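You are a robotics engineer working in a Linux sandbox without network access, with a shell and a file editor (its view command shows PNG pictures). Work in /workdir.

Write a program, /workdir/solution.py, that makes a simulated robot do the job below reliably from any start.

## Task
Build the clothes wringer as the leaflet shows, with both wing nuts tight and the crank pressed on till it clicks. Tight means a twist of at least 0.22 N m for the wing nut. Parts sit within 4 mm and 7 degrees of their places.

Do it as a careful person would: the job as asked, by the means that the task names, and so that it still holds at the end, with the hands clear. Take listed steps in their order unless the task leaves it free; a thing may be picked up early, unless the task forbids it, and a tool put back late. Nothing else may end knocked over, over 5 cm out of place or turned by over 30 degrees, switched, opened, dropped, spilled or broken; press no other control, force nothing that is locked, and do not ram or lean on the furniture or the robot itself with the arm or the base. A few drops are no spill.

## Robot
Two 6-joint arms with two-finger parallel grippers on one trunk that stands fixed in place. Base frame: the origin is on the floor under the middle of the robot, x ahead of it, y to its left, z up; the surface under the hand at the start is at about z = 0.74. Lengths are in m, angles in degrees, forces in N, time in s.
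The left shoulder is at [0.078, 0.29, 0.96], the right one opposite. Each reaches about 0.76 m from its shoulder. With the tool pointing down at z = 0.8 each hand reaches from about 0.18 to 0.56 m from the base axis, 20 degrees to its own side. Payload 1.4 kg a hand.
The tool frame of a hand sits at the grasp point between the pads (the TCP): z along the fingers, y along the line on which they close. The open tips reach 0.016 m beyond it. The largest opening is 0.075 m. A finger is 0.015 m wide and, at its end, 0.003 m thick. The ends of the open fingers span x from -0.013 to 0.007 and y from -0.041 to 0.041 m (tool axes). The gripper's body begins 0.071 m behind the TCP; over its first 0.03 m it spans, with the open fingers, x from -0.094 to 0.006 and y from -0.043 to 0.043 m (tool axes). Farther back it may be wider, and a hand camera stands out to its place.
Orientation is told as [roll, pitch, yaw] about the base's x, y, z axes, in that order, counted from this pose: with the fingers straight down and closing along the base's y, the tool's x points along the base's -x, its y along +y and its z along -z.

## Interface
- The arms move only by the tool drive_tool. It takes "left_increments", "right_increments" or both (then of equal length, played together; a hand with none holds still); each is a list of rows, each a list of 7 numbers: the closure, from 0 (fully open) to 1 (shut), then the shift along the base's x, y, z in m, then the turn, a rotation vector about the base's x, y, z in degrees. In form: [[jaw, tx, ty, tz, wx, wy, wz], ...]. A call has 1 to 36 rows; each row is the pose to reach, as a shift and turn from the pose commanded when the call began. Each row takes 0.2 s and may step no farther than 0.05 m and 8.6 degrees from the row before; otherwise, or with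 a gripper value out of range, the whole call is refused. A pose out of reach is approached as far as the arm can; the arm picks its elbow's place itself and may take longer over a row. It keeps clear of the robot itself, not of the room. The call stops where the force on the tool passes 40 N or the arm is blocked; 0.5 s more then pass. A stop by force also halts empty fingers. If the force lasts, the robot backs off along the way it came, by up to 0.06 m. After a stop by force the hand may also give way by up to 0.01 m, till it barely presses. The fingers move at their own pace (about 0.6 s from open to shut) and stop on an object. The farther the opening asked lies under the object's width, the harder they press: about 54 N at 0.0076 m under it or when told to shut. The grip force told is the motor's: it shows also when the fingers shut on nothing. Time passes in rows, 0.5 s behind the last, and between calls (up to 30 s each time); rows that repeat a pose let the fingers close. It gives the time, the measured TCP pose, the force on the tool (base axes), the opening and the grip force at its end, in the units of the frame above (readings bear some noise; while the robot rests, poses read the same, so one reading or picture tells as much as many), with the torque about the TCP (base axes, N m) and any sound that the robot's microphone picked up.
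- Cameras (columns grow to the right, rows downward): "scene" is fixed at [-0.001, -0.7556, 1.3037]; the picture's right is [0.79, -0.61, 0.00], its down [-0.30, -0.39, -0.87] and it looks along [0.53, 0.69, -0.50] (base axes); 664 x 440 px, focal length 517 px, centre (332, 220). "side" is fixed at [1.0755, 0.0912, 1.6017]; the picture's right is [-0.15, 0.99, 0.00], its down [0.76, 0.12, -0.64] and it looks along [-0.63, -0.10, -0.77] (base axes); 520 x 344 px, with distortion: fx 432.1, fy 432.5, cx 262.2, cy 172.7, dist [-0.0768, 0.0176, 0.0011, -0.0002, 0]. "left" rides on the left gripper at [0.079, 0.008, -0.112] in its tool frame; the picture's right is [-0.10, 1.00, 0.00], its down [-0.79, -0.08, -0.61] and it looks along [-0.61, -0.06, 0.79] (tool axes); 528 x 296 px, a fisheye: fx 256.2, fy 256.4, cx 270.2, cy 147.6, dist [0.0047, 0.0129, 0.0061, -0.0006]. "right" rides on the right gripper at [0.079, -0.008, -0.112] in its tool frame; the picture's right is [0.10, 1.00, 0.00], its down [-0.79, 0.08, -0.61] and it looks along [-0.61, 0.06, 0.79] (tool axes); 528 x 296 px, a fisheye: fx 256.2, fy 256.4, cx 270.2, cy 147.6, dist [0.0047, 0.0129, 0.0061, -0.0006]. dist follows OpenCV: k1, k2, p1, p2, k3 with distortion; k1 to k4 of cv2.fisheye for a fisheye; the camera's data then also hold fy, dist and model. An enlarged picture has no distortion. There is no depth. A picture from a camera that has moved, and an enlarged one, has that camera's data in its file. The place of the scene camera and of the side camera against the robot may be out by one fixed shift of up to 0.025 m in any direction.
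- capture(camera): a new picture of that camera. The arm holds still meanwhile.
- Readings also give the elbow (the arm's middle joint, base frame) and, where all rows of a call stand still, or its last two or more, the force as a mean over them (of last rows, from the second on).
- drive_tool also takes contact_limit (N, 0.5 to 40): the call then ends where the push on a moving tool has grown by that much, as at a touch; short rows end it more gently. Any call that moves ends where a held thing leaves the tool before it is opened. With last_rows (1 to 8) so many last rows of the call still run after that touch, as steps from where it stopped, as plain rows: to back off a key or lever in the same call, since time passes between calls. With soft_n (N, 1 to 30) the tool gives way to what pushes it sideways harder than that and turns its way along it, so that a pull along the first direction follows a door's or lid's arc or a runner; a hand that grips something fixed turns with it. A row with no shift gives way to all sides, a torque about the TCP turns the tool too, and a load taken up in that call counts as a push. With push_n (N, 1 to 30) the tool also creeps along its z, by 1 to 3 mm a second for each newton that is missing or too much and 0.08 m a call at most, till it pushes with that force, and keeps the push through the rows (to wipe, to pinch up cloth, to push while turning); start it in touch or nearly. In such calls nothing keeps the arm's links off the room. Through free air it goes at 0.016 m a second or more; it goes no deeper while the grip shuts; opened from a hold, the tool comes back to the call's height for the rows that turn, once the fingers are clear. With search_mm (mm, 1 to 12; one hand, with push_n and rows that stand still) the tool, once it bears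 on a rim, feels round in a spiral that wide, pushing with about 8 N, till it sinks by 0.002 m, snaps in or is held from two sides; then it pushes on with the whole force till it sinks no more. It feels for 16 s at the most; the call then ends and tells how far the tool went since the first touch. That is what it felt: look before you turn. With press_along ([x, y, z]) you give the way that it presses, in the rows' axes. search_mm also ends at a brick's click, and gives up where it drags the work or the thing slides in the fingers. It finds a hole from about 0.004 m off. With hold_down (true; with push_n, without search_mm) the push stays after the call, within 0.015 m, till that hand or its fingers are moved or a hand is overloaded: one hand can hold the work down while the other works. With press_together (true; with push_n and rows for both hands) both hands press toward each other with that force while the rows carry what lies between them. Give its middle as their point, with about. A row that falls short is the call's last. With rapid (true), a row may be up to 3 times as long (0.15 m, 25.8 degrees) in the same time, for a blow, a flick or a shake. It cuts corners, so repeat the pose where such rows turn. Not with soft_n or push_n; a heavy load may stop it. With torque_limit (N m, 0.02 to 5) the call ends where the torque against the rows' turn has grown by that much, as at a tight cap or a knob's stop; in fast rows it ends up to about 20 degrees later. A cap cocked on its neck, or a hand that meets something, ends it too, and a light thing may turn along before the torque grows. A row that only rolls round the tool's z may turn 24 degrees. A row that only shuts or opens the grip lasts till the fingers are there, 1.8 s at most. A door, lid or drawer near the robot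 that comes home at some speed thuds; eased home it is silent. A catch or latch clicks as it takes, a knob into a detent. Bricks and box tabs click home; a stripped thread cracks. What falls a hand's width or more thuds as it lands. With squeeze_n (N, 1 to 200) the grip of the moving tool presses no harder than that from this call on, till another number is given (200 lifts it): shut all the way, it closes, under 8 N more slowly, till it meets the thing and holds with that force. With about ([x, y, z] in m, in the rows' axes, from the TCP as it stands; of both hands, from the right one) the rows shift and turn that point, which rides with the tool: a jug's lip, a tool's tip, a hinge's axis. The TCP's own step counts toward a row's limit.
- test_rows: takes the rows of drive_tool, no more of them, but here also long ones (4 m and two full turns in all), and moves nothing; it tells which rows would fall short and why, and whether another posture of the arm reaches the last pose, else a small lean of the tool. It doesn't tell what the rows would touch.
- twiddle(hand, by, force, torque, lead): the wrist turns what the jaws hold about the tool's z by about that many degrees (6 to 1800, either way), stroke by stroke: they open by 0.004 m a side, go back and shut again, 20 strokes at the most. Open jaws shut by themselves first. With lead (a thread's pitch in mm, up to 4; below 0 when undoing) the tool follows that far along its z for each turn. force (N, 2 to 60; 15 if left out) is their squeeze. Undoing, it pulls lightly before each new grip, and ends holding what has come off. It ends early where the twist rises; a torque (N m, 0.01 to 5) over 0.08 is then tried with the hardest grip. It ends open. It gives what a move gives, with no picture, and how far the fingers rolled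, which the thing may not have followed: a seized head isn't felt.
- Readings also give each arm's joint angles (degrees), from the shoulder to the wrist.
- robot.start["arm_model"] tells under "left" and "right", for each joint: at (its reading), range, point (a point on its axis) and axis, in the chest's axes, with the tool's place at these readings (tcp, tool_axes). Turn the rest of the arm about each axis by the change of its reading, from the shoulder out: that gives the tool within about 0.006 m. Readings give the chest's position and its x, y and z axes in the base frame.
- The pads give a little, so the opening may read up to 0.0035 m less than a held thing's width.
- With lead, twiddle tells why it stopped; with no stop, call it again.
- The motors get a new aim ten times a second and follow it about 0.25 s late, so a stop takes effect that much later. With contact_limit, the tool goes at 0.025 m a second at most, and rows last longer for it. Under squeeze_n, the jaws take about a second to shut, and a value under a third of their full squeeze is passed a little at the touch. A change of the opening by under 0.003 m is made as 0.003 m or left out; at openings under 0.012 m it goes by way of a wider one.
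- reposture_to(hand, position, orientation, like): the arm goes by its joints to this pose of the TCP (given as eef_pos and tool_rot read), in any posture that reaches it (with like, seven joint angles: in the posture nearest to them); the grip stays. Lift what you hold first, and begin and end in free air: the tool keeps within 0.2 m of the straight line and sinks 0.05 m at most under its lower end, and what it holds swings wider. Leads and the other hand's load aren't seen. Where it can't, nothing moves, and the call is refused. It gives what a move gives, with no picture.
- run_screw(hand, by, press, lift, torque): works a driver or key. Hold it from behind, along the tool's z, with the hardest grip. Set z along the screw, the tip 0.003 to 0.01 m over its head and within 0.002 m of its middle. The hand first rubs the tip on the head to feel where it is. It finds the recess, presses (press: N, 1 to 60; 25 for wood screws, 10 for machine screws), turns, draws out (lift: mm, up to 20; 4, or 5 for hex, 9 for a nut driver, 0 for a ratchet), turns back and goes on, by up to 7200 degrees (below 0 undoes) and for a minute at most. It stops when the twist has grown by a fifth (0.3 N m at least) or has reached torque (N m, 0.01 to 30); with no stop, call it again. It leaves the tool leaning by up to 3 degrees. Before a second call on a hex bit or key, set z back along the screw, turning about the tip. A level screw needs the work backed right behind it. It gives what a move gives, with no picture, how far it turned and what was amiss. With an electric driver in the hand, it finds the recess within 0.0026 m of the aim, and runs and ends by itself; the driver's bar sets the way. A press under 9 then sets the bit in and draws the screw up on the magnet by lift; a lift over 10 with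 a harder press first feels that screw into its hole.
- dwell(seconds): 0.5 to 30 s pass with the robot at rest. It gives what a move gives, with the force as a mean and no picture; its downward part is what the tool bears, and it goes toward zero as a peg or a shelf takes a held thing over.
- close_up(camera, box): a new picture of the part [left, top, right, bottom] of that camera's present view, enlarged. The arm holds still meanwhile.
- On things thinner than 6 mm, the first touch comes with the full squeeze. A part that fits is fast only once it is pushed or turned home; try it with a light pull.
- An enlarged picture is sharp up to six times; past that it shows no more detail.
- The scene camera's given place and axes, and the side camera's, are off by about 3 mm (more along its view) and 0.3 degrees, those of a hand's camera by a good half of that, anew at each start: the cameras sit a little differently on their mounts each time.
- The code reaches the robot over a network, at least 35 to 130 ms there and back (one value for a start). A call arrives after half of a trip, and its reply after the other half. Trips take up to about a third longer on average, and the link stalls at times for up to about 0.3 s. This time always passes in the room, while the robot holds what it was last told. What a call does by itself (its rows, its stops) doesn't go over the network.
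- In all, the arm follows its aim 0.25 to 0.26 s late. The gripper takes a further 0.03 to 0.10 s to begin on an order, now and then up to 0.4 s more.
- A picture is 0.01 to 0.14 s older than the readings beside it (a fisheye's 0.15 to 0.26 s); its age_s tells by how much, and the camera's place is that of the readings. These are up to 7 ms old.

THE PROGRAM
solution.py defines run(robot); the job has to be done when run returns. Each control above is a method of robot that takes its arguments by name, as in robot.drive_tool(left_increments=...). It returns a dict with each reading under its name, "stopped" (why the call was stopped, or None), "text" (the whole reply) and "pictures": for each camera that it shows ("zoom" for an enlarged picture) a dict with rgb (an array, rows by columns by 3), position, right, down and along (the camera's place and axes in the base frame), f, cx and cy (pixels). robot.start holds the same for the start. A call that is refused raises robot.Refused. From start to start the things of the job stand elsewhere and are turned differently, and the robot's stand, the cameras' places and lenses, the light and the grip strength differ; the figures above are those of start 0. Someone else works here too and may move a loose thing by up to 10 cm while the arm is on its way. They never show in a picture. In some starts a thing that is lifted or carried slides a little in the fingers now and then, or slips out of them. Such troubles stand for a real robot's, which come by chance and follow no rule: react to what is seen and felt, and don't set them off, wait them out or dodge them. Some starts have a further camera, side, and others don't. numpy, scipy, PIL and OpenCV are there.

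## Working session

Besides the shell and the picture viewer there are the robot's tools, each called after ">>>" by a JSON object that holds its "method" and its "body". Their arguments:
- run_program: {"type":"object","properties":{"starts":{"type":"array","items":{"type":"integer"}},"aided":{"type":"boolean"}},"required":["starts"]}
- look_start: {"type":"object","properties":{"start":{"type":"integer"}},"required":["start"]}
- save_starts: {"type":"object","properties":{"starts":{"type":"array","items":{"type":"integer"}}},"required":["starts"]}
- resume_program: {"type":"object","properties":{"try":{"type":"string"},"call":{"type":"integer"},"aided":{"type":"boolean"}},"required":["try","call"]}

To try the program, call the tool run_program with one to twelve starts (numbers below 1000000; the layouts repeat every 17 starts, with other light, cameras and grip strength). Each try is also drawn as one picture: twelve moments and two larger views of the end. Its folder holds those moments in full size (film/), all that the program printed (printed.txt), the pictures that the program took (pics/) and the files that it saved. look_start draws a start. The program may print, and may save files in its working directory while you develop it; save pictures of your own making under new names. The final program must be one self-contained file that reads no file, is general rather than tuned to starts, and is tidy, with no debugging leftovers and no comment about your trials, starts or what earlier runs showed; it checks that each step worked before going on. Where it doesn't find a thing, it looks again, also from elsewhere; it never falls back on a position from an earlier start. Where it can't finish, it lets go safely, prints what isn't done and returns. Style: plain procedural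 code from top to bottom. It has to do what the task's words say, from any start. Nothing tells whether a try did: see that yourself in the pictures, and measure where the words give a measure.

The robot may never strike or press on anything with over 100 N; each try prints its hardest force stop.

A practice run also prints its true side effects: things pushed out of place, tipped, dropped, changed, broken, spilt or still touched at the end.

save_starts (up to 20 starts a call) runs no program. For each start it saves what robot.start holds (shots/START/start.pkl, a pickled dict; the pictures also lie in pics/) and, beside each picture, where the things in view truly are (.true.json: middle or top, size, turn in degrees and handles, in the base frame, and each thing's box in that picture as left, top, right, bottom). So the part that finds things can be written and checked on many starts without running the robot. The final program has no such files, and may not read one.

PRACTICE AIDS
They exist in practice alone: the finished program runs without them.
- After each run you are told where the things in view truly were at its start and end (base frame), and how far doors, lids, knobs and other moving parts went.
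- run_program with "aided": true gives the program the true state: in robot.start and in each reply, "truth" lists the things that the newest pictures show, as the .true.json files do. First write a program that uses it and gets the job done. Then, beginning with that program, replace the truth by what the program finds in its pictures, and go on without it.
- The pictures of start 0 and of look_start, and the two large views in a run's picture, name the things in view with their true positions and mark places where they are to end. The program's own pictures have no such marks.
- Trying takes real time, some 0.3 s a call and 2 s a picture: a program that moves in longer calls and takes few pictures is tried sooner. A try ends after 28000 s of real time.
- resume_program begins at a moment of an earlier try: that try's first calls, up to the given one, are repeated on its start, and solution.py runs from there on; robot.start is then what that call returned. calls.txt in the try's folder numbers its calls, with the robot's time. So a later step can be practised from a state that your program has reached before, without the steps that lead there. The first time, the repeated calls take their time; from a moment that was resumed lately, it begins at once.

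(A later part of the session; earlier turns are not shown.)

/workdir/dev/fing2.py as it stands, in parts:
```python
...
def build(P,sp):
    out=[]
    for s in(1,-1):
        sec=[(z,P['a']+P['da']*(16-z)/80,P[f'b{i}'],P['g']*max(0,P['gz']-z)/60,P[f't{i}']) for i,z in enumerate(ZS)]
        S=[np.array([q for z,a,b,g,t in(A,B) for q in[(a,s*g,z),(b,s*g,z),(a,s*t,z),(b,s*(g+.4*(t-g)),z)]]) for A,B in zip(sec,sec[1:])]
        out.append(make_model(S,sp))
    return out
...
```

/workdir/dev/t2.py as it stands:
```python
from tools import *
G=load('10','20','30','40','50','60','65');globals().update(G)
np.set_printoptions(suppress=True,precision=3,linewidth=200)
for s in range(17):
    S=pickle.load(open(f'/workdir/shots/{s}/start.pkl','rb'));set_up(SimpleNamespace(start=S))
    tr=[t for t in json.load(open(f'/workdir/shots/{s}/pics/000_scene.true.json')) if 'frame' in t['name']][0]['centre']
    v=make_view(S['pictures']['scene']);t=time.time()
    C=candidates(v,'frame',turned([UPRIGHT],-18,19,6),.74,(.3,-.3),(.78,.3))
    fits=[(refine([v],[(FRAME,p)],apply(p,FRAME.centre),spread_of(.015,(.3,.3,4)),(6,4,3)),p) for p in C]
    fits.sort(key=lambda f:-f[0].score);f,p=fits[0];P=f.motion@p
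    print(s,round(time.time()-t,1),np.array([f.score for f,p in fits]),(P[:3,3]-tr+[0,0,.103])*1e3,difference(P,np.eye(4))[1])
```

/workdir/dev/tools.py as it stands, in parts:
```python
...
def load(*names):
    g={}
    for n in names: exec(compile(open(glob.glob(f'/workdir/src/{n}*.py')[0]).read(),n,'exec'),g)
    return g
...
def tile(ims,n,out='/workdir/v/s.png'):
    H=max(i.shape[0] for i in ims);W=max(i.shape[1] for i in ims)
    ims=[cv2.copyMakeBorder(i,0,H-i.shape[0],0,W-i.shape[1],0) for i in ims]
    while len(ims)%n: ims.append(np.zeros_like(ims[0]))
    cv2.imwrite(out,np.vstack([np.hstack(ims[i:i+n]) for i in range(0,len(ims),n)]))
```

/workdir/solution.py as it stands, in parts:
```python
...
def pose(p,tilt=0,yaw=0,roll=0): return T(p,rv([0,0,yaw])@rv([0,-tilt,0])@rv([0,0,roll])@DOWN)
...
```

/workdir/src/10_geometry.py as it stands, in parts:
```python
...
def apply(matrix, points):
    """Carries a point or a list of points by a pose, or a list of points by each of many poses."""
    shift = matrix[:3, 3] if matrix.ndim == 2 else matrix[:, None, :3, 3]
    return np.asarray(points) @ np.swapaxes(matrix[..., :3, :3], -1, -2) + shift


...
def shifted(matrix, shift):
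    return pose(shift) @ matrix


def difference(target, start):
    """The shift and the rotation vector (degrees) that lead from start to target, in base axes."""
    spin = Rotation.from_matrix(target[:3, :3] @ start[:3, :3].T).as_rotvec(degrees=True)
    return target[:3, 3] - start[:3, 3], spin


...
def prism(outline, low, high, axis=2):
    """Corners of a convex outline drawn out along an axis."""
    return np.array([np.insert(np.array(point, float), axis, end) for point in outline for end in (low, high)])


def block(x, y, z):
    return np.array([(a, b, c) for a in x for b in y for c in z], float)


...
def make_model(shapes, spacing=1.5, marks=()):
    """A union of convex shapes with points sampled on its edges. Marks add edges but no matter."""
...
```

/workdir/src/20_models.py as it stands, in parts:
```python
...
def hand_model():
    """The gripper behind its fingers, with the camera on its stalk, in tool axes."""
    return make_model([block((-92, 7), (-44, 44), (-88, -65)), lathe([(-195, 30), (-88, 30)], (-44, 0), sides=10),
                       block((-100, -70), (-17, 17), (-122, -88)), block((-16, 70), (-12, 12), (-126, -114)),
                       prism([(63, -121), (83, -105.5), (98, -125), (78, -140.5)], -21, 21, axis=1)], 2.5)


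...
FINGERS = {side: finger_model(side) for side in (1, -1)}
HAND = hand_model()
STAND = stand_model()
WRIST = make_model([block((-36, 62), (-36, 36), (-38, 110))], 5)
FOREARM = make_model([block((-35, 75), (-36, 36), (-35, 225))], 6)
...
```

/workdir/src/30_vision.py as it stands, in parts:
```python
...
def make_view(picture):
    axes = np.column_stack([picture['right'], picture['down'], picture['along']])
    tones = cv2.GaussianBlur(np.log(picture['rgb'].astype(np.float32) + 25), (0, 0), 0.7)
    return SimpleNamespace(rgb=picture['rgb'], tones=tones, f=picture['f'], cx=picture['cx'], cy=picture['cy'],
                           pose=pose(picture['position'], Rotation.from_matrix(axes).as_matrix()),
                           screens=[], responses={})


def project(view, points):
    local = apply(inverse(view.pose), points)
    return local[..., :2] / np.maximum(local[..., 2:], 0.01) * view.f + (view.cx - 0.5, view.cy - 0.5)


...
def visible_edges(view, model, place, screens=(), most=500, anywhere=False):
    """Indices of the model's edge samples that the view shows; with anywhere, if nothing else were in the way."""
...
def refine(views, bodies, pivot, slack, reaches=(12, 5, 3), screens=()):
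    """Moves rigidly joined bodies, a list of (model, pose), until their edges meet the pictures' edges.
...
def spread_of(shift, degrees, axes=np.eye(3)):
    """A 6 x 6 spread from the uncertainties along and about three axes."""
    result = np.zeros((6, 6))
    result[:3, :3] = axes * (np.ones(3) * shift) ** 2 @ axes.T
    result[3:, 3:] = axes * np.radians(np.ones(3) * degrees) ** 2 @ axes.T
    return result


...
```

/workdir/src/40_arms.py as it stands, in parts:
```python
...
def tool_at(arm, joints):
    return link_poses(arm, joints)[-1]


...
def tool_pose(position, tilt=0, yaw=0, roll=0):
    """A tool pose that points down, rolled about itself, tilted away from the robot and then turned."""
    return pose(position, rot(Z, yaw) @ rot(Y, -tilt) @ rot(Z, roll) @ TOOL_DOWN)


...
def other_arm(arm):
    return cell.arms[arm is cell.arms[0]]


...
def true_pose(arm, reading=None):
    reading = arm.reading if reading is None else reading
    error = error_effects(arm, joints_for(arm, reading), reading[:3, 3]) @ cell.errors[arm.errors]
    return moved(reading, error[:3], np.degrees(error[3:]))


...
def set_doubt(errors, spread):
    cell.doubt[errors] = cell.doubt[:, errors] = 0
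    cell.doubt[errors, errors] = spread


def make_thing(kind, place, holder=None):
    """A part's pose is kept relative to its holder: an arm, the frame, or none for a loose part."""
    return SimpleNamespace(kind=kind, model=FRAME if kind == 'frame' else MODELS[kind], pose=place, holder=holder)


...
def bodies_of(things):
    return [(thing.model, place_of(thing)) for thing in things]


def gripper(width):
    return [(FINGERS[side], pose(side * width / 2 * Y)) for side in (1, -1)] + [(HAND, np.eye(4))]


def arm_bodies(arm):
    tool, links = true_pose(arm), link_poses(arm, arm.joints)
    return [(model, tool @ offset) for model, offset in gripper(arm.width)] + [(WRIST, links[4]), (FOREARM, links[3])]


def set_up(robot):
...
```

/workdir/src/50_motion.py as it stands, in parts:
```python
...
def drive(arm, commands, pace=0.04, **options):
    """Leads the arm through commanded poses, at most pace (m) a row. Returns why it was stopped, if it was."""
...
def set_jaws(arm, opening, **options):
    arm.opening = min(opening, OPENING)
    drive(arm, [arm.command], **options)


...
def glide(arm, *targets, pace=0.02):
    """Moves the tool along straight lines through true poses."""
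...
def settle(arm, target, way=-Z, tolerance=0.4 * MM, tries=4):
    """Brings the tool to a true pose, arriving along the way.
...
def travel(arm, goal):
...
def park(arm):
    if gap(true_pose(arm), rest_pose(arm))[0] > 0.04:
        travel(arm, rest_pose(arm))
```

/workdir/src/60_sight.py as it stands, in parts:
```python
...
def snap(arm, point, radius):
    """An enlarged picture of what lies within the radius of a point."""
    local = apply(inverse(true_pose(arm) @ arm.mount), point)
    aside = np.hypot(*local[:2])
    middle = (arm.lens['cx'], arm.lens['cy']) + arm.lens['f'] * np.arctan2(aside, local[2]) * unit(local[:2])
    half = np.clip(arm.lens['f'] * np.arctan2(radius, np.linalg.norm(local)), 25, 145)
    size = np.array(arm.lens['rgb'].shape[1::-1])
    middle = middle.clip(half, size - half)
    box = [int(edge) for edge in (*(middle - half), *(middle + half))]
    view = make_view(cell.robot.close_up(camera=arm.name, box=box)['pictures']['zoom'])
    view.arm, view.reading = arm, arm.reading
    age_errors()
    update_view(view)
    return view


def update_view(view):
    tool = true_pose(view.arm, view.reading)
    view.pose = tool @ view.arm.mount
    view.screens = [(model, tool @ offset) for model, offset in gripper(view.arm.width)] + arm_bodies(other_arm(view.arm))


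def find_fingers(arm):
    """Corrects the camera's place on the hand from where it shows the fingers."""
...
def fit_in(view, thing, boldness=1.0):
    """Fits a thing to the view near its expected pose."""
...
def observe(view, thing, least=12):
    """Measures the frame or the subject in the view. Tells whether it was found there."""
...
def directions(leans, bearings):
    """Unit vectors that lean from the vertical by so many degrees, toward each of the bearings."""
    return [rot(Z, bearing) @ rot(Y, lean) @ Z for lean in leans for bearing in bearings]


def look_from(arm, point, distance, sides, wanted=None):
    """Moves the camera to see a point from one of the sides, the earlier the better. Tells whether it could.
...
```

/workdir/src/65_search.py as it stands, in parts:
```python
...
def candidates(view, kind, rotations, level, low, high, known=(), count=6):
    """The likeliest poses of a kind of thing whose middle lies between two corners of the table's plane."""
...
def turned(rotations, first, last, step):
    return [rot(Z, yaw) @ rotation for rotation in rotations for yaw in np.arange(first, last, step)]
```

```bash
cd /workdir/dev && cat >> tools.py <<'E'
def truth(s):
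    T={}
    for f in glob.glob(f'/workdir/shots/{s}/pics/*.true.json'):
        for t in json.load(open(f))['things']: T[(t['name'],tuple(t['centre']))]=t
    return list(T.values())
E
sed -i "s#json.load(open(f'/workdir/shots/{s}/pics/000_scene.true.json'))#truth(s)#" t2.py && python3 t2.py
```

```text
0 0.5 [0.653 0.559 0.465 0.457 0.441 0.397] [-1.866 23.733 -0.489] [0.023 0.026 0.2  ]
1 0.5 [0.655 0.647 0.544 0.441 0.435 0.427] [ 23.68  -19.406  -1.298] [-0.022  0.013 -0.512]
2 0.5 [0.603 0.45  0.405 0.404 0.391 0.341] [  4.455 -37.429   3.097] [-0.082  0.002 -0.27 ]
3 0.5 [0.689 0.549 0.525 0.434 0.428 0.397] [ 28.035 -14.687   4.311] [-0.097 -0.008 -0.816]
4 0.5 [0.598 0.443 0.437 0.361 0.349 0.34 ] [ 19.154 -24.171   3.76 ] [-0.04   0.016 -0.199]
5 0.5 [0.682 0.503 0.458 0.391 0.363 0.349] [19.987  4.057 -0.155] [ 0.01   0.011 -0.159]
6 0.5 [0.683 0.676 0.505 0.491 0.468 0.416] [ 8.1   12.     3.278] [0.096 0.02  0.439]
7 0.5 [0.658 0.515 0.436 0.415 0.399 0.397] [-4.553 19.529  0.442] [-0.034  0.009  0.316]
8 0.5 [0.689 0.489 0.458 0.453 0.391 0.354] [14.998 -5.845  4.831] [-0.104 -0.015 -0.616]
9 0.5 [0.613 0.506 0.447 0.415 0.415 0.375] [ 8.822 56.58   1.823] [0.028 0.012 0.313]
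10 0.5 [0.634 0.625 0.621 0.509 0.453 0.408] [15.396 -0.908  6.397] [-0.083  0.005 -0.141]
11 0.5 [0.656 0.518 0.473 0.38  0.377 0.372] [ 3.602 -8.089  3.489] [-0.078  0.011 -0.348]
12 0.5 [0.662 0.503 0.447 0.395 0.375 0.366] [-3.161 18.9    4.796] [0.069 0.011 0.426]
13 0.5 [0.693 0.689 0.487 0.471 0.374 0.344] [ -7.122 -15.641   1.23 ] [-0.025  0.041 -0.046]
14 0.5 [0.672 0.598 0.52  0.397 0.367 0.335] [17.052 14.188 -0.362] [0.041 0.022 0.09 ]
15 0.5 [0.59  0.466 0.427 0.406 0.387 0.376] [  9.015 -24.731   4.172] [-0.027  0.025 -0.484]
16 0.5 [0.654 0.531 0.484 0.479 0.437 0.409] [ 14.676 -13.468   2.663] [-0.101  0.041 -0.367]
```

```bash
cd /workdir && cat > dev/hook.py <<'E'


# ================= DEV HOOK (not part of the final program)
import sys, os, pickle, time, io, json, traceback
np.set_printoptions(suppress=True, precision=2, linewidth=200)
DEV = SimpleNamespace(calls=0, t=0.0, n=0, pending=None, truth={}, t0=time.time(), quiet=False)
_NAMED = {id(m): k for k, m in {**MODELS, 'FRAME': FRAME, 'HAND': HAND, 'STAND': STAND, 'WRIST': WRIST, 'FOREARM': FOREARM, 'LEAFLET': LEAFLET, 'F1': FINGERS[1], 'F-1': FINGERS[-1]}.items()}
_BYNAME = {**MODELS, 'FRAME': FRAME, 'HAND': HAND, 'STAND': STAND, 'WRIST': WRIST, 'FOREARM': FOREARM, 'LEAFLET': LEAFLET, 'F1': FINGERS[1], 'F-1': FINGERS[-1]}
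class _P(pickle.Pickler):
    def persistent_id(self, o):
        if isinstance(o, Proxy): return 'robot'
        if isinstance(o, np.ndarray) and o.ndim == 3 and o.dtype == np.float32: return 'none'
        if isinstance(o, np.ndarray) and o.shape == (296, 528, 3): return 'lens'
        return _NAMED.get(id(o))
class _U(pickle.Unpickler):
    def persistent_load(self, k): return np.zeros((296, 528, 3), np.uint8) if k == 'lens' else _BYNAME.get(k)
def dump(o, f):
    with open(f, 'wb') as h: _P(h).dump(o)
def undump(f): return _U(open(f, 'rb')).load()
def restore(f):
    d = undump(f); vars(cell).clear(); vars(cell).update(d['cell'])
    for v in d.get('views', []):
        v.tones = cv2.GaussianBlur(np.log(v.rgb.astype(np.float32) + 25), (0, 0), 0.7); v.responses = {}
    return d
def log(*a): print(f'[{DEV.calls} {DEV.t:.0f}s]', *a)
def mm(v): return np.round(np.asarray(v) * 1e3, 1)
def rel(a, b):
    s, w = difference(a, b); return f'{mm(s)} {np.round(w, 1)}'
class Proxy:
    def __init__(s, r): s.r = r; s.start = r.start; s.Refused = r.Refused
    def __getattr__(s, name):
        def f(**k):
            r = getattr(s.r, name)(**k); DEV.calls += 1; DEV.t = r.get('time_s', DEV.t); DEV.reply = r
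            if r.get('truth'): DEV.truth = r['truth']
            if r.get('stopped'): log('STOPPED', r['stopped'])
            for key in r:
                if 'sound' in key or 'heard' in key: log('SOUND', r[key])
            return r
        return f
def draw(view, bodies, text=''):
    im = view.rgb[:, :, ::-1].copy()
    for k, (m, p) in enumerate(bodies):
        i = visible_edges(view, m, p, [b for j, b in enumerate(bodies) if j != k], most=700)
        for u, v in project(view, apply(p, m.points[i])): cv2.circle(im, (int(u * 16), int(v * 16)), 10, ((0, 255, 255), (255, 0, 255), (255, 255, 0), (0, 255, 0))[k % 4], -1, cv2.LINE_AA, 4)
    cv2.putText(im, text, (3, im.shape[0] - 6), 0, .5, (0, 0, 255), 1)
    return im
def flush_view():
    if DEV.pending is not None:
        n, view = DEV.pending; DEV.pending = None
        cv2.imwrite(f'ov/{n:04d}.jpg', draw(view, bodies_of(cell.things), f'{n} {view.arm.name}'), [1, 88])
def _wrap(name, before=None, after=None):
    if name not in globals(): return
    f = globals()[name]
    def g(*a, **k):
        if before: before(*a, **k)
        r = f(*a, **k)
        if after: after(r, *a, **k)
        return r
    globals()[name] = g
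def _snapped(view, *a, **k):
    DEV.pending = (DEV.calls, view); dump(dict(cell=vars(cell), views=[view]), f'st/{DEV.calls:04d}.pkl')
def _fitted(fit, view, thing, *a, **k):
    if not DEV.quiet: log(' fit', view.arm.name[0], thing.kind, f'{fit.score:.2f} n{fit.count:.0f}', rel(fit.motion @ pose(fit.pivot), pose(fit.pivot)))
def checkpoint(tag):
    flush_view(); dump(dict(cell=vars(cell), calls=DEV.calls), f'st/ck{DEV.calls:04d}.pkl'); log('== CK', tag, f'wall {time.time() - DEV.t0:.0f} cpu {time.process_time():.0f}')
def hooks():
    _wrap('snap', lambda *a, **k: flush_view(), _snapped)
    _wrap('drive', lambda *a, **k: flush_view())
    _wrap('fit_in', None, _fitted)
    _wrap('settle', None, lambda r, arm, target, *a, **k: log(' settle', arm.name[0], rel(true_pose(arm), target)))
    if 'more_hooks' in globals(): more_hooks()
_run = globals().get('run')
def run(robot):
    sys.stdout = open('out.txt', 'w', buffering=1); os.makedirs('ov', exist_ok=True); os.makedirs('st', exist_ok=True)
    hooks(); robot = Proxy(robot)
    try:
        if RESUME:
            d = restore(RESUME); cell.robot = robot; DEV.calls = d['calls']
        globals().get('experiment', _run)(robot)
    except Exception:
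        traceback.print_exc(file=sys.stdout)
    flush_view(); log('END', f'wall {time.time() - DEV.t0:.0f} cpu {time.process_time():.0f}')
E
cat > dev/build.py <<'E'
import sys,glob
# usage: build.py final | [experiment.py] [resume-checkpoint]
src=''.join(open(f).read() for f in sorted(glob.glob('/workdir/src/*.py')))
args=sys.argv[1:]
if args!=['final']:
    src+=open('/workdir/dev/hook.py').read()+open('/workdir/dev/hook2.py').read()
    ck=[a for a in args if ':' in a];R=None
    if ck:
        run,n=ck[0].split(':');R=glob.glob('/workdir/runs/%s*/st/ck%04d.pkl'%(run,int(n)))[0];print(R)
    src+=f'RESUME={R!r}\n'
    for a in args:
        if a.endswith('.py'): src+=open('/workdir/dev/'+a).read()
compile(src,'solution.py','exec');open('/workdir/solution.py','w').write(src)
E
echo "" > dev/hook2.py
cat >> dev/tools.py <<'E'
def everything():
    g={}
    for f in sorted(glob.glob('/workdir/src/*.py'))+['/workdir/dev/hook.py','/workdir/dev/hook2.py']: exec(compile(open(f).read(),f,'exec'),g)
    return g
def rundir(r): return sorted(glob.glob('/workdir/runs/%s*'%r))[-1]
E
cat > dev/ov.py <<'E'
# ov.py RUN ncols scale n n1-n2 ... (prefix r: raw picture; f: film) -> v/s.png
import sys;sys.path.insert(0,'/workdir/dev')
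from tools import *
d=rundir(sys.argv[1] if sys.argv[1]!='last' else '');nc=int(sys.argv[2]);sc=float(sys.argv[3]);ims=[];G=None
have=sorted(int(os.path.basename(f)[:4]) for f in glob.glob(d+'/ov/*.jpg'))
for a in sys.argv[4:]:
    if a[0]=='f': ims.append(cv2.imread(sorted(glob.glob(d+'/film/*'))[int(a[1:])]));continue
    raw=a[0]=='r';a=a.lstrip('r');lo,hi=(map(int,a.split('-')) if '-' in a else (int(a),int(a)))
    for n in have:
        if lo<=n<=hi:
            if raw:
                G=G or everything();im=G['undump'](d+'/st/%04d.pkl'%n)['views'][0].rgb[:,:,::-1].copy();cv2.putText(im,str(n),(3,14),0,.5,(0,0,255),1)
            else: im=cv2.imread(d+'/ov/%04d.jpg'%n)
            ims.append(im)
tile([cv2.resize(i,None,fx=sc,fy=sc,interpolation=cv2.INTER_AREA if sc<1 else cv2.INTER_CUBIC) for i in ims],nc)
E
cat > src/70_survey.py <<'E'


def frame_in(view, yaws):
    """The best pose and score of the frame in a view of the whole table."""
    places = candidates(view, 'frame', turned([UPRIGHT], *yaws), cell.table, (0.25, -0.36), (0.85, 0.36))
    fits = [refine([view], [(FRAME, place)], apply(place, FRAME.centre), spread_of(0.015, (0.3, 0.3, 4)), (6, 4, 3))
            for place in places]
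    return max(((fit.motion @ place, fit.score) for fit, place in zip(fits, places)), key=lambda entry: entry[1])


def in_frame(*point):
    return apply(cell.frame.pose, point)


def sight_frame(arm, bearing):
    """Measures the frame, and with it the arm, from a good way off."""
    middle = in_frame(0, 0.04 * arm.side, 0.09)
    bearings = 180 - arm.side * (bearing + np.array([0, -15, 15, -30]))
    return look_from(arm, middle, 0.36, directions((50, 60, 40), bearings)) and observe(snap(arm, middle, 0.17), cell.frame)


def find_frame():
    """Finds the frame roughly with a fixed camera, then exactly with both hands' cameras."""
    cameras = [name for name in ('scene', 'side') if name in cell.robot.start['pictures']]
    for camera, yaws in [('scene', (-18, 19, 6))] + [(name, (-90, 90, 6)) for name in cameras]:
        height, width = cell.robot.start['pictures'][camera]['rgb'].shape[:2]
        view = make_view(cell.robot.close_up(camera=camera, box=[0, 0, width, height])['pictures']['zoom'])
        place, score = frame_in(view, yaws)
        if score > 0.5:
            cell.frame = make_thing('frame', pose((*place[:2, 3], cell.table), rot(Z, yaw_of(place))))
            cell.things = [cell.frame]
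            set_doubt(FRAME_ERRORS, spread_of((0.025, 0.025, 0.003), (0.05, 0.05, 1)))
        for arm in cell.arms:
            park(arm)
        if score > 0.5 and all([calibrate(arm) for arm in cell.arms]):
            cell.table = cell.frame.pose[2, 3]
            cell.fixtures.append((LEAFLET, cell.frame.pose))
            return
    raise RuntimeError('the frame was not found')


def yaw_of(place):
    return np.degrees(np.arctan2(place[1, 0], place[0, 0]))


def calibrate(arm):
    set_jaws(arm, OPENING)
    find_fingers(arm)
    seen = sum(sight_frame(arm, bearing) for bearing in (50, 5))
    park(arm)
    return seen > 0
E
cat > dev/x1.py <<'E'
def experiment(robot):
    set_up(robot);find_frame();log('frame',mm(cell.frame.pose[:3,3]),difference(cell.frame.pose,np.eye(4))[1])
    views=[]
    for arm in cell.arms:
        for p,d,r,leans in(((-.06,.32,.02),.45,.22,(35,45,25)),((-.13,.1,.02),.3,.12,(25,35,15)),((-.23,.1,.02),.3,.12,(15,25,5))):
            P=in_frame(p[0],p[1]*arm.side,p[2])
            ok=look_from(arm,P,d,directions(leans,180-arm.side*np.array([10,-10,30,50,80])));log('look',ok,arm.joints)
            v=snap(arm,P,r);observe(v,cell.frame);views.append(v)
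        T=tool_pose(in_frame(-.03,.126*arm.side,.24),50)
        travel(arm,T);log('arrive',rel(true_pose(arm),T),arm.sag)
        for k in range(3):
            T2=shifted(T,np.array([k*.0012,-k*.0008,0]))
            for j in range(3): settle(arm,T2,tries=1)
        observe(snap(arm,in_frame(0,.126*arm.side,.18),.06),cell.frame)
        T2=true_pose(arm)
        for k in range(1,6):
            glide(arm,shifted(T2,-k*.004*Z));log('down',rel(true_pose(arm),shifted(T2,-k*.004*Z)))
        observe(snap(arm,in_frame(0,.126*arm.side,.18),.06),cell.frame)
        park(arm)
    dump(dict(cell=vars(cell),views=views),'survey.pkl')
E
python3 dev/build.py x1.py
```

```text
(no output)
```

>>> {"method": "run_program", "body": {"starts": [1]}}

```text
start 1: the program ran to its end; ended at 72 s after 47 calls; force stops 0; side effects: none; picture: runs/007_start1/film.png
truly, at the start (base frame, m): wringer frame middle [0.555, -0.04, 0.843], turned -90.0 degrees; drip pan middle [0.557, -0.278, 0.759], turned 0.0 degrees; bottom bearing middle [0.393, 0.053, 0.758], turned 102.0 degrees; tall bearing middle [0.423, 0.106, 0.77], turned -90.0 degrees; pinned bearing middle [0.314, -0.076, 0.76], turned 96.0 degrees; coil spring middle [0.307, -0.026, 0.748], turned -90.0 degrees; feed board middle [0.495, 0.335, 0.761], turned 0.0 degrees; bottom bearing middle [0.444, -0.073, 0.758], turned -48.0 degrees; tall bearing middle [0.446, -0.184, 0.77], turned -27.0 degrees; pinned bearing middle [0.423, -0.128, 0.764], turned -90.0 degrees; coil spring middle [0.378, -0.003, 0.763], turned 145.0 degrees; feed board middle [0.497, -0.469, 0.761], turned 0.0 degrees; grey roller middle [0.493, 0.176, 0.77], turned -90.0 degrees; cream roller middle [0.495, 0.256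, 0.77], turned -90.0 degrees; red bridge middle [0.497, -0.386, 0.762], turned 0.0 degrees; wing nut middle [0.323, 0.066, 0.748], turned 46.0 degrees
truly, at the end (base frame, m): wringer frame middle [0.555, -0.04, 0.843], turned -90.0 degrees; drip pan middle [0.557, -0.278, 0.759], turned 0.0 degrees; bottom bearing middle [0.393, 0.053, 0.758], turned 102.0 degrees; tall bearing middle [0.423, 0.106, 0.77], turned -90.0 degrees; pinned bearing middle [0.314, -0.076, 0.76], turned 96.0 degrees; coil spring middle [0.307, -0.026, 0.748], turned -90.0 degrees; feed board middle [0.495, 0.335, 0.761], turned 0.0 degrees; bottom bearing middle [0.444, -0.073, 0.758], turned -48.0 degrees; tall bearing middle [0.446, -0.184, 0.77], turned -27.0 degrees; pinned bearing middle [0.423, -0.128, 0.764], turned -90.0 degrees; coil spring middle [0.378, -0.003, 0.763], turned 145.0 degrees; feed board middle [0.497, -0.469, 0.761], turned 0.0 degrees; grey roller middle [0.493, 0.176, 0.77], turned -90.0 degrees; cream roller middle [0.495, 0.256, 0.77], turned -90.0 degrees; red bridge middle [0.497, -0.386, 0.762], turned 0.0 degrees; wing nut middle [0.323, 0.066, 0.748], turned 46.0 degrees
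```

```bash
cd /workdir && cat $(ls -d runs/* | tail -1)/out.txt; python3 dev/ov.py last 4 0.6 0-999
```

```text
[7 10s]  fit l frame 0.00 n0 [0. 0. 0.] [0. 0. 0.]
[9 13s]  fit l frame 0.00 n0 [0. 0. 0.] [0. 0. 0.]
[14 20s]  fit r frame 0.00 n0 [0. 0. 0.] [0. 0. 0.]
[16 23s]  fit r frame 0.00 n0 [0. 0. 0.] [0. 0. 0.]
[22 33s]  fit l frame 0.00 n0 [0. 0. 0.] [0. 0. 0.]
[24 35s]  fit l frame 0.00 n0 [0. 0. 0.] [0. 0. 0.]
[29 42s]  fit r frame 0.00 n0 [0. 0. 0.] [0. 0. 0.]
[31 45s]  fit r frame 0.00 n0 [0. 0. 0.] [0. 0. 0.]
[37 55s]  fit l frame 0.00 n0 [0. 0. 0.] [0. 0. 0.]
[39 57s]  fit l frame 0.00 n0 [0. 0. 0.] [0. 0. 0.]
[44 65s]  fit r frame 0.00 n0 [0. 0. 0.] [0. 0. 0.]
[46 68s]  fit r frame 0.00 n0 [0. 0. 0.] [0. 0. 0.]
Traceback (most recent call last):
  File "solution.py", line 1202, in run
    globals().get('experiment', _run)(robot)
    ~~~~~~~~~~~~~~~~~~~~~~~~~~~~~~~~~^^^^^^^
  File "solution.py", line 1209, in experiment
    set_up(robot);find_frame();log('frame',mm(cell.frame.pose[:3,3]),difference(cell.frame.pose,np.eye(4))[1])
                  ~~~~~~~~~~^^
  File "solution.py", line 1111, in find_frame
    raise RuntimeError('the frame was not found')
RuntimeError: the frame was not found
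[47 72s] END wall 69 cpu 9
```

```bash
cd /workdir && python3 - <<'E'
p='src/20_models.py';s=open(p).read()
s=s.replace('''    """The gripper behind its fingers, with the camera on its stalk, in tool axes."""
''','''    """The gripper behind its fingers, in tool axes."""
''').replace('''block((-100, -70), (-17, 17), (-122, -88)), block((-16, 70), (-12, 12), (-126, -114)),
                       prism([(63, -121), (83, -105.5), (98, -125), (78, -140.5)], -21, 21, axis=1)], 2.5)
''','''block((-100, -70), (-17, 17), (-122, -88))], 2.5)


def camera_model():
    """A hand's camera on its stalk, in tool axes."""
    return make_model([block((-16, 70), (-12, 12), (-126, -114)),
                       prism([(63, -121), (83, -105.5), (98, -125), (78, -140.5)], -21, 21, axis=1)], 2.5)
''').replace("HAND = hand_model()\n","HAND = hand_model()\nCAMERA = camera_model()\n")
open(p,'w').write(s)
p='src/40_arms.py';s=open(p).read()
s=s.replace("+ [(HAND, np.eye(4))]","+ [(HAND, np.eye(4)), (CAMERA, np.eye(4))]")
open(p,'w').write(s)
p='src/60_sight.py';s=open(p).read()
s=s.replace("view.screens = [(model, tool @ offset) for model, offset in gripper(view.arm.width)] + arm_bodies(other_arm(view.arm))","view.screens = [(model, tool @ offset) for model, offset in gripper(view.width)[:3]] + view.other_arm")
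s=s.replace("view.arm, view.reading = arm, arm.reading","view.arm, view.reading, view.width, view.other_arm = arm, arm.reading, arm.width, arm_bodies(other_arm(arm))")
open(p,'w').write(s)
p='dev/hook.py';s=open(p).read()
s=s.replace("'HAND': HAND,","'HAND': HAND, 'CAMERA': CAMERA,")
open(p,'w').write(s)
E
python3 dev/build.py x1.py
```

```text
(no output)
```

>>> {"method": "run_program", "body": {"starts": [1]}}

```text
start 1: the program ran to its end; ended at 97 s after 66 calls; force stops 0; side effects: none; picture: runs/008_start1/film.png
truly, at the start (base frame, m): wringer frame middle [0.555, -0.04, 0.843], turned -90.0 degrees; drip pan middle [0.557, -0.278, 0.759], turned 0.0 degrees; bottom bearing middle [0.393, 0.053, 0.758], turned 102.0 degrees; tall bearing middle [0.423, 0.106, 0.77], turned -90.0 degrees; pinned bearing middle [0.314, -0.076, 0.76], turned 96.0 degrees; coil spring middle [0.307, -0.026, 0.748], turned -90.0 degrees; feed board middle [0.495, 0.335, 0.761], turned 0.0 degrees; bottom bearing middle [0.444, -0.073, 0.758], turned -48.0 degrees; tall bearing middle [0.446, -0.184, 0.77], turned -27.0 degrees; pinned bearing middle [0.423, -0.128, 0.764], turned -90.0 degrees; coil spring middle [0.378, -0.003, 0.763], turned 145.0 degrees; feed board middle [0.497, -0.469, 0.761], turned 0.0 degrees; grey roller middle [0.493, 0.176, 0.77], turned -90.0 degrees; cream roller middle [0.495, 0.256, 0.77], turned -90.0 degrees; red bridge middle [0.497, -0.386, 0.762], turned 0.0 degrees; wing nut middle [0.323, 0.066, 0.748], turned 46.0 degrees
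truly, at the end (base frame, m): wringer frame middle [0.555, -0.04, 0.843], turned -90.0 degrees; drip pan middle [0.557, -0.278, 0.759], turned 0.0 degrees; bottom bearing middle [0.393, 0.053, 0.758], turned 102.0 degrees; tall bearing middle [0.423, 0.106, 0.77], turned -90.0 degrees; pinned bearing middle [0.314, -0.076, 0.76], turned 96.0 degrees; coil spring middle [0.307, -0.026, 0.748], turned -90.0 degrees; feed board middle [0.495, 0.335, 0.761], turned 0.0 degrees; bottom bearing middle [0.444, -0.073, 0.758], turned -48.0 degrees; tall bearing middle [0.446, -0.184, 0.77], turned -27.0 degrees; pinned bearing middle [0.423, -0.128, 0.764], turned -90.0 degrees; coil spring middle [0.378, -0.003, 0.763], turned 145.0 degrees; feed board middle [0.497, -0.469, 0.761], turned 0.0 degrees; grey roller middle [0.493, 0.176, 0.77], turned -90.0 degrees; cream roller middle [0.495, 0.256, 0.77], turned -90.0 degrees; red bridge middle [0.497, -0.386, 0.762], turned 0.0 degrees; wing nut middle [0.323, 0.066, 0.748], turned 46.0 degrees
```

```bash
cd /workdir && cat $(ls -d runs/* | tail -1)/out.txt; python3 dev/ov.py last 4 0.6 0-999
```

```text
[7 10s]  fit l frame 0.73 n187 [-8.5  2.5 14.5] [-1.3 -4.1 -0.5]
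[9 14s]  fit l frame 0.73 n164 [-2.5 -3.7  5.5] [-0.9 -0.5  1. ]
[14 22s]  fit r frame 0.71 n181 [18.8  4.9  2.5] [-0.5 -2.8  1.3]
[16 25s]  fit r frame 0.71 n200 [ 2.  -1.9  4. ] [ 0.6 -0.1 -0.3]
[17 29s] frame [546.8 -38.3 739.4] [-0.   -0.    0.28]
[18 30s] look True [ 10.14   0.59  77.9   87.88 -11.41  -1.65]
[19 30s]  fit l frame 0.77 n119 [-2.1 -1.1 -0.6] [ 0.4  0.4 -0.2]
[20 34s] look True [-45.23  41.42  48.47  88.44  14.38  -6.63]
[21 34s]  fit l frame 0.74 n180 [ 1.3  0.2 -0.4] [-0.4  0.  -0. ]
[22 36s] look True [-63.28  34.49  66.38  89.14  21.35  17.6 ]
[23 36s]  fit l frame 0.85 n58 [ 1.2  7.8 -1.9] [-0.1 -0.2 -0.3]
[25 41s] arrive [2.9 0.1 3.8] [-0.3 -0.8  0.4] [-0.   -0.32 -0.08 -0.   -0.27 -0.09]
[26 43s]  settle l [ 0.5 -2.9  6. ] [-0.9 -0.8 -0.4]
[27 44s]  settle l [-0.2  1.7 -1.2] [0.2 0.3 0.1]
[28 46s]  settle l [-0.  -0.4  0. ] [-0. -0.  0.]
[29 48s]  settle l [-0.4 -0.2 -0.2] [-0.  -0.1 -0.2]
[30 49s]  settle l [-0.7  1.2 -0.3] [0.2 0.1 0.1]
[31 51s]  settle l [0.8 0.1 1.6] [-0.1 -0.   0.1]
[32 52s]  settle l [-0.2  0.4 -0.3] [ 0.1 -0.   0.1]
[33 54s]  settle l [ 0.7 -1.1 -2.4] [-0.2  0.2 -0. ]
[34 56s]  settle l [-0.  -0.2 -3.3] [0.3 0.2 0.1]
[35 56s]  fit l frame 0.67 n173 [-1.3  2.9 -0.2] [-0.1  0.7  1.2]
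[36 57s] down [-0.   0.7  3. ] [-0.   0.1  0. ]
[37 58s] down [-0.9  1.2  0.1] [-0.   0.1 -0. ]
[38 59s] down [0.3 0.4 2.1] [-0.2 -0.1 -0.1]
[39 60s] down [-0.6  0.3  0. ] [-0.1  0.1  0.1]
[40 60s] down [ 0.7 -1.1 -0.3] [ 0.  -0.1  0.2]
[41 60s]  fit l frame 0.68 n168 [-1.4 -2.3  0.1] [0.4 0.1 0.1]
[43 66s] look True [-8.23  0.24 77.1  88.06  0.35  7.91]
[44 66s]  fit r frame 0.65 n109 [-2.1  0.  -3. ] [-0.3  0.3  0.1]
[45 69s] look True [ 35.07  28.06  69.9   79.18 -13.83  -1.47]
[46 69s]  fit r frame 0.75 n163 [0.2 0.7 0.1] [0.2 0.3 0.1]
[47 71s] look True [ 42.46  24.84  76.73  86.77 -11.18   0.17]
[48 71s]  fit r frame 0.70 n83 [-2.  -0.5  0.8] [ 0.1 -0.2  0.1]
[49 74s] arrive [-1.1 -0.7  0.3] [-0.2  0.   0.2] [-0.03  0.05 -0.45  0.07  0.06  0.06]
[50 76s]  settle r [1.1 0.2 4.7] [ 0.2 -0.5 -0.2]
[51 78s]  settle r [-1.7  0.9 -1.7] [0.  0.  0.3]
[52 79s]  settle r [ 0.5 -0.5  1.9] [-0.1 -0.2 -0.3]
[53 81s]  settle r [ 1.5 -0.4 -0.5] [ 0.3  0.1 -0.1]
[54 82s]  settle r [ 0.5 -0.  -1.1] [-0.2  0.1  0.3]
[55 84s]  settle r [ 0.1  0.7 -0.1] [-0.  -0.2 -0.1]
[56 86s]  settle r [ 0.5 -1.8  1.4] [ 0.2 -0.  -0. ]
[57 87s]  settle r [0.3 0.6 0.8] [-0.2 -0.1  0. ]
[58 89s]  settle r [-1.   0.4  0. ] [-0.1  0.4 -0. ]
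[59 89s]  fit r frame 0.75 n272 [-2.9 -0.3 -2.4] [-0.1  0.4 -0.3]
[60 90s] down [-0.7  0.2 -2.5] [-0.1 -0.   0. ]
[61 91s] down [-0.7  0.3  0.5] [-0.  -0.   0.1]
[62 92s] down [ 0.1  0.4 -1.3] [-0.   0.   0.1]
[63 93s] down [-0.3  0.1  0.5] [-0.   0.   0.1]
[64 94s] down [-0.1  0.1  0.3] [-0.  0.  0.]
[65 94s]  fit r frame 0.67 n185 [-0.7 -0.7  0.4] [-0.1 -0.  -0. ]
[66 97s] END wall 76 cpu 5
```

View /workdir/v/s.png

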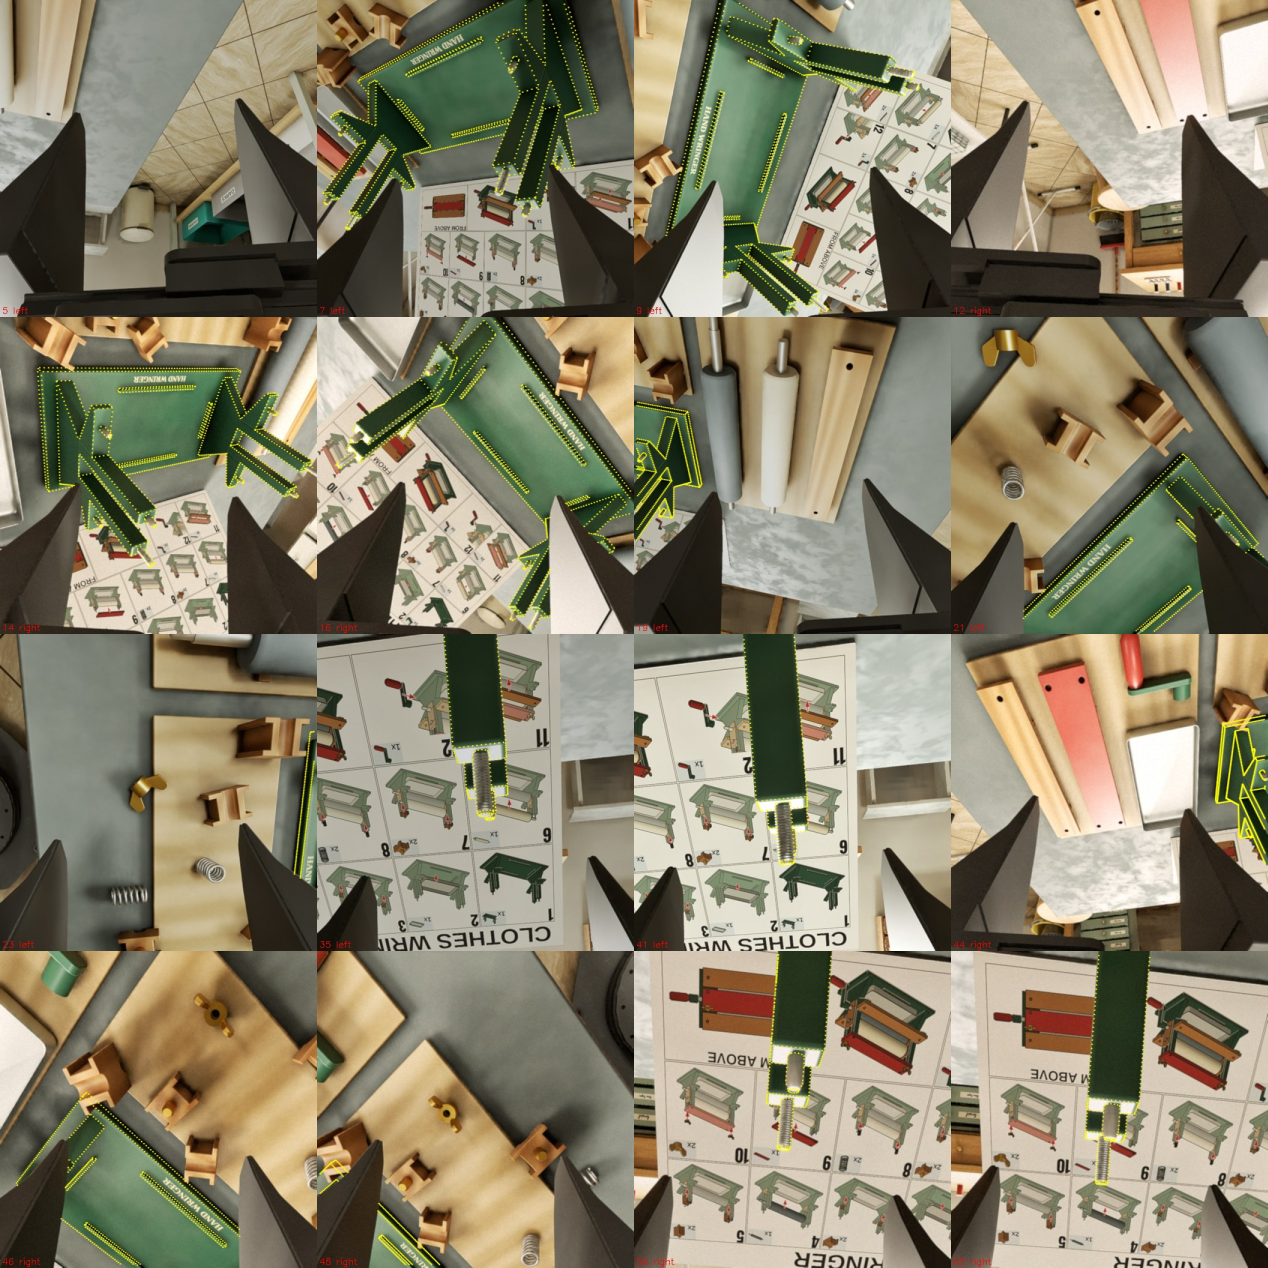

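```bash
cd /workdir && cat > dev/x2.py <<'E'
def experiment(robot):
    set_up(robot);find_frame();DEV.quiet=True
    arm=cell.arms[0];T=tool_pose(in_frame(-.05,.126,.25),50);travel(arm,T);q0=arm.joints.copy();S=np.array([1,1,1,-1,-1,-1.]);D=[]
    def go(offs,tag,look=False):
        before=arm.joints.copy();drive(arm,[tool_at(arm,q0+S*o) for o in offs],.05)
        e=dict(tag=tag,offs=offs,q=(arm.joints-q0)*S,before=(before-q0)*S)
        if look:
            v=snap(arm,in_frame(0,.126,.15),.08);f=fit_in(v,cell.frame);e['fit']=(f.motion,f.score,f.pivot,arm.reading,v.pose)
        D.append(e)
    observe(snap(arm,in_frame(0,.126,.15),.08),cell.frame)
    for name,prof in(('fast',[0,0]),('ramp',[-.75,-.5,-.25,0,0]),('ease',[-.5,-.25,-.12,-.05,0,0]),('slow',[-.5,-.4,-.3,-.2,-.1,0,0])):
        for s in(1,1,1,1,-1,-1,-1,-1): go([-2.5*s,-2.5*s]+[2.5*s*p for p in prof],name+str(s),name=='ramp')
    for k in range(8): go([(-1)**(i+k)*a for i,a in enumerate((2,2,1.7,1.5,1.3,1.1,.9,.7,.5,.3))]+[0,0],'dither')
    for k in range(8): go([(-1)**(i//2+k)*a for i,a in enumerate(np.repeat((1.6,1.2,1.,.8,.6,.4),2))]+[0,0],'dither2',True)
    for A in(.4,.6,.8,1.,1.2,1.4,1.7,2.):
        for s in(1,-1):
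            c=(arm.joints-q0)*S
            go([c+s*A,c,c],'pulse%.1f'%(s*A))
    for k in range(30): go([(arm.joints*0+.08*k)],'stair',k%3==0)
    pickle.dump((D,q0),open('D.pkl','wb'))
E
python3 dev/build.py x2.py
```

```text
(no output)
```

>>> {"method": "run_program", "body": {"starts": [1]}}

```text
start 1: the program ran to its end; ended at 194 s after 139 calls; force stops 0; side effects: none; picture: runs/009_start1/film.png
truly, at the start (base frame, m): wringer frame middle [0.555, -0.04, 0.843], turned -90.0 degrees; drip pan middle [0.557, -0.278, 0.759], turned 0.0 degrees; bottom bearing middle [0.393, 0.053, 0.758], turned 102.0 degrees; tall bearing middle [0.423, 0.106, 0.77], turned -90.0 degrees; pinned bearing middle [0.314, -0.076, 0.76], turned 96.0 degrees; coil spring middle [0.307, -0.026, 0.748], turned -90.0 degrees; feed board middle [0.495, 0.335, 0.761], turned 0.0 degrees; bottom bearing middle [0.444, -0.073, 0.758], turned -48.0 degrees; tall bearing middle [0.446, -0.184, 0.77], turned -27.0 degrees; pinned bearing middle [0.423, -0.128, 0.764], turned -90.0 degrees; coil spring middle [0.378, -0.003, 0.763], turned 145.0 degrees; feed board middle [0.497, -0.469, 0.761], turned 0.0 degrees; grey roller middle [0.493, 0.176, 0.77], turned -90.0 degrees; cream roller middle [0.495, 0.256, 0.77], turned -90.0 degrees; red bridge middle [0.497, -0.386, 0.762], turned 0.0 degrees; wing nut middle [0.323, 0.066, 0.748], turned 46.0 degrees
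truly, at the end (base frame, m): wringer frame middle [0.555, -0.04, 0.843], turned -90.0 degrees; drip pan middle [0.557, -0.278, 0.759], turned 0.0 degrees; bottom bearing middle [0.393, 0.053, 0.758], turned 102.0 degrees; tall bearing middle [0.423, 0.106, 0.77], turned -90.0 degrees; pinned bearing middle [0.314, -0.076, 0.76], turned 96.0 degrees; coil spring middle [0.307, -0.026, 0.748], turned -90.0 degrees; feed board middle [0.495, 0.335, 0.761], turned 0.0 degrees; bottom bearing middle [0.444, -0.073, 0.758], turned -48.0 degrees; tall bearing middle [0.446, -0.184, 0.77], turned -27.0 degrees; pinned bearing middle [0.423, -0.128, 0.764], turned -90.0 degrees; coil spring middle [0.378, -0.003, 0.763], turned 145.0 degrees; feed board middle [0.497, -0.469, 0.761], turned 0.0 degrees; grey roller middle [0.493, 0.176, 0.77], turned -90.0 degrees; cream roller middle [0.495, 0.256, 0.77], turned -90.0 degrees; red bridge middle [0.497, -0.386, 0.762], turned 0.0 degrees; wing nut middle [0.323, 0.066, 0.748], turned 46.0 degrees
```

```bash
cd /workdir/dev && cat > t3.py <<'E'
from tools import *
globals().update(everything())
D,q0=pickle.load(open(rundir('')+'/D.pkl','rb'));print(q0)
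tags=list(dict.fromkeys(e['tag'] for e in D))
for t in tags:
    E=[e for e in D if e['tag']==t];Q=np.array([e['q'] for e in E])
    if t.startswith('pulse'): print(t,E[0]['q']-E[0]['before'])
    elif t=='stair':
        for j in range(6): print(' '.join('%d'%round(100*x) for x in Q[:,j]))
    else: print(t,'mean',Q.mean(0),'sd',Q.std(0))
for e in D:
    if 'fit' in e:
        m,s,p,r,c=e['fit'];print(e['tag'],'%.2f'%s,rel(m@pose(p),pose(p)))
E
python3 t3.py
```

```text
[-33.49  15.9   81.11  33.77  24.37 -22.33]
fast1 mean [-0.28 -1.24 -0.03  0.13 -0.25 -0.34] sd [0.11 0.17 0.25 0.2  0.12 0.2 ]
fast-1 mean [0.45 1.26 0.65 0.22 0.62 0.22] sd [0.09 0.11 0.28 0.31 0.13 0.1 ]
ramp1 mean [-0.2  -0.55 -0.42 -0.23 -0.32 -0.33] sd [0.04 0.14 0.17 0.11 0.02 0.13]
ramp-1 mean [0.33 0.97 0.56 0.14 0.65 0.32] sd [0.08 0.09 0.03 0.12 0.19 0.09]
ease1 mean [-0.29 -0.65 -0.39 -0.19 -0.41 -0.49] sd [0.04 0.07 0.31 0.28 0.02 0.13]
ease-1 mean [0.3  0.9  0.54 0.17 0.63 0.36] sd [0.06 0.12 0.31 0.31 0.13 0.17]
slow1 mean [-0.3  -0.77 -0.29 -0.15 -0.37 -0.41] sd [0.03 0.11 0.17 0.14 0.07 0.1 ]
slow-1 mean [0.31 0.99 0.44 0.15 0.62 0.35] sd [0.08 0.09 0.16 0.11 0.17 0.07]
dither mean [ 0.08  0.18 -0.1  -0.02  0.16 -0.  ] sd [0.13 0.15 0.23 0.18 0.14 0.17]
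dither2 mean [ 0.04  0.1   0.13  0.02  0.1  -0.03] sd [0.07 0.14 0.26 0.21 0.17 0.11]
pulse0.4 [-0.    0.04 -0.07 -0.18  0.14  0.32]
pulse-0.4 [-0.11 -0.01  0.13  0.07 -0.08 -0.21]
pulse0.6 [ 0.05  0.06 -0.08  0.01  0.03  0.26]
pulse-0.6 [ 0.05 -0.07  0.09  0.04  0.08 -0.22]
pulse0.8 [ 0.12  0.03 -0.06 -0.12  0.27  0.34]
pulse-0.8 [ 0.   -0.1   0.09  0.16 -0.11 -0.21]
pulse1.0 [ 0.17  0.14  0.04 -0.4   0.04  0.17]
pulse-1.0 [-0.07 -0.04 -0.21 -0.07 -0.09 -0.23]
pulse1.2 [0.28 0.14 0.3  0.02 0.32 0.4 ]
pulse-1.2 [-0.28 -0.12 -0.02 -0.08 -0.07 -0.23]
pulse1.4 [ 0.35  0.08  0.37 -0.43  0.44  0.25]
pulse-1.4 [-0.26 -0.29 -0.08  0.33 -0.3  -0.22]
pulse1.7 [0.47 0.36 0.79 0.04 0.48 0.15]
pulse-1.7 [-0.34 -0.22 -0.7  -0.25 -0.35 -0.16]
pulse2.0 [ 0.4   0.86  0.07 -0.43  0.44  0.1 ]
pulse-2.0 [-0.26 -0.49 -0.64 -0.28 -0.22 -0.21]
22 40 40 30 32 42 41 43 43 49 47 48 59 59 78 93 95 110 110 120 133 130 147 145 158 168 196 209 205 208
44 49 48 50 42 46 47 45 46 52 51 45 53 54 48 62 66 86 87 90 84 87 101 123 148 145 145 143 166 166
52 55 50 49 64 58 60 65 67 64 61 75 70 72 80 76 105 94 104 109 124 155 170 176 164 181 199 223 221 222
-15 16 10 23 45 38 38 53 55 49 44 63 67 69 74 71 120 104 113 112 129 147 175 202 186 204 214 231 203 205
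50 46 46 44 51 62 54 53 53 51 50 47 49 49 71 70 77 102 99 104 110 101 127 126 138 147 204 219 210 213
8 17 17 18 10 37 45 45 45 76 77 72 77 77 113 116 108 118 113 117 161 164 155 156 163 162 169 170 214 212
ramp1 0.72 [-0.1  2.6 -1.3] [0.1 0.  0.3]
ramp1 0.70 [-0.2  2.8 -1.1] [ 0.1 -0.   0.3]
ramp1 0.71 [-0.2  2.8 -1.1] [0.2 0.1 0.3]
ramp1 0.71 [ 0.1  2.7 -0.9] [0.2 0.1 0.4]
ramp-1 0.70 [-0.4  0.2  2. ] [ 0.1 -0.1  0. ]
ramp-1 0.71 [-0.6  0.2  0.5] [ 0.2 -0.   0. ]
ramp-1 0.69 [-0.5 -0.   0.6] [0.2 0.  0.1]
ramp-1 0.69 [-0.5  0.4  0.5] [0.2 0.  0.1]
dither2 0.69 [ 0.2  2.  -0.4] [ 0.  -0.   0.3]
dither2 0.71 [ 0.   2.6 -0.4] [0.2 0.  0.4]
dither2 0.69 [ 0.   1.7 -0.6] [0.1 0.1 0.2]
dither2 0.69 [-0.3  1.6 -0.3] [0.2 0.  0.3]
dither2 0.69 [-0.5  0.7 -0.6] [ 0.1 -0.   0.1]
dither2 0.69 [ 0.2  2.2 -0.1] [ 0.1 -0.1  0.3]
dither2 0.69 [ 0.2  2.  -0.5] [0.  0.  0.2]
dither2 0.70 [-0.2  1.5  0.2] [ 0.1 -0.   0.2]
stair 0.69 [0.4 0.4 1.5] [ 0.2 -0.2  0.1]
stair 0.69 [-0.2  1.2  0.2] [ 0.1 -0.   0.2]
stair 0.69 [-0.3  1.9 -0.3] [0.1 0.  0.3]
stair 0.69 [-0.5  2.6 -1.3] [-0.   0.1  0.4]
stair 0.69 [-0.1  2.7 -0.7] [0.1 0.  0.3]
stair 0.69 [-0.1  2.7 -0.8] [0.1 0.  0.3]
stair 0.69 [-0.2  2.4 -0.9] [0.1 0.1 0.3]
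stair 0.69 [-0.   2.5 -0.9] [ 0.1 -0.   0.3]
stair 0.68 [-0.1  2.8 -0.7] [0.1 0.  0.3]
stair 0.76 [-0.7  2.6 -0.6] [0.3 0.  0.3]
```

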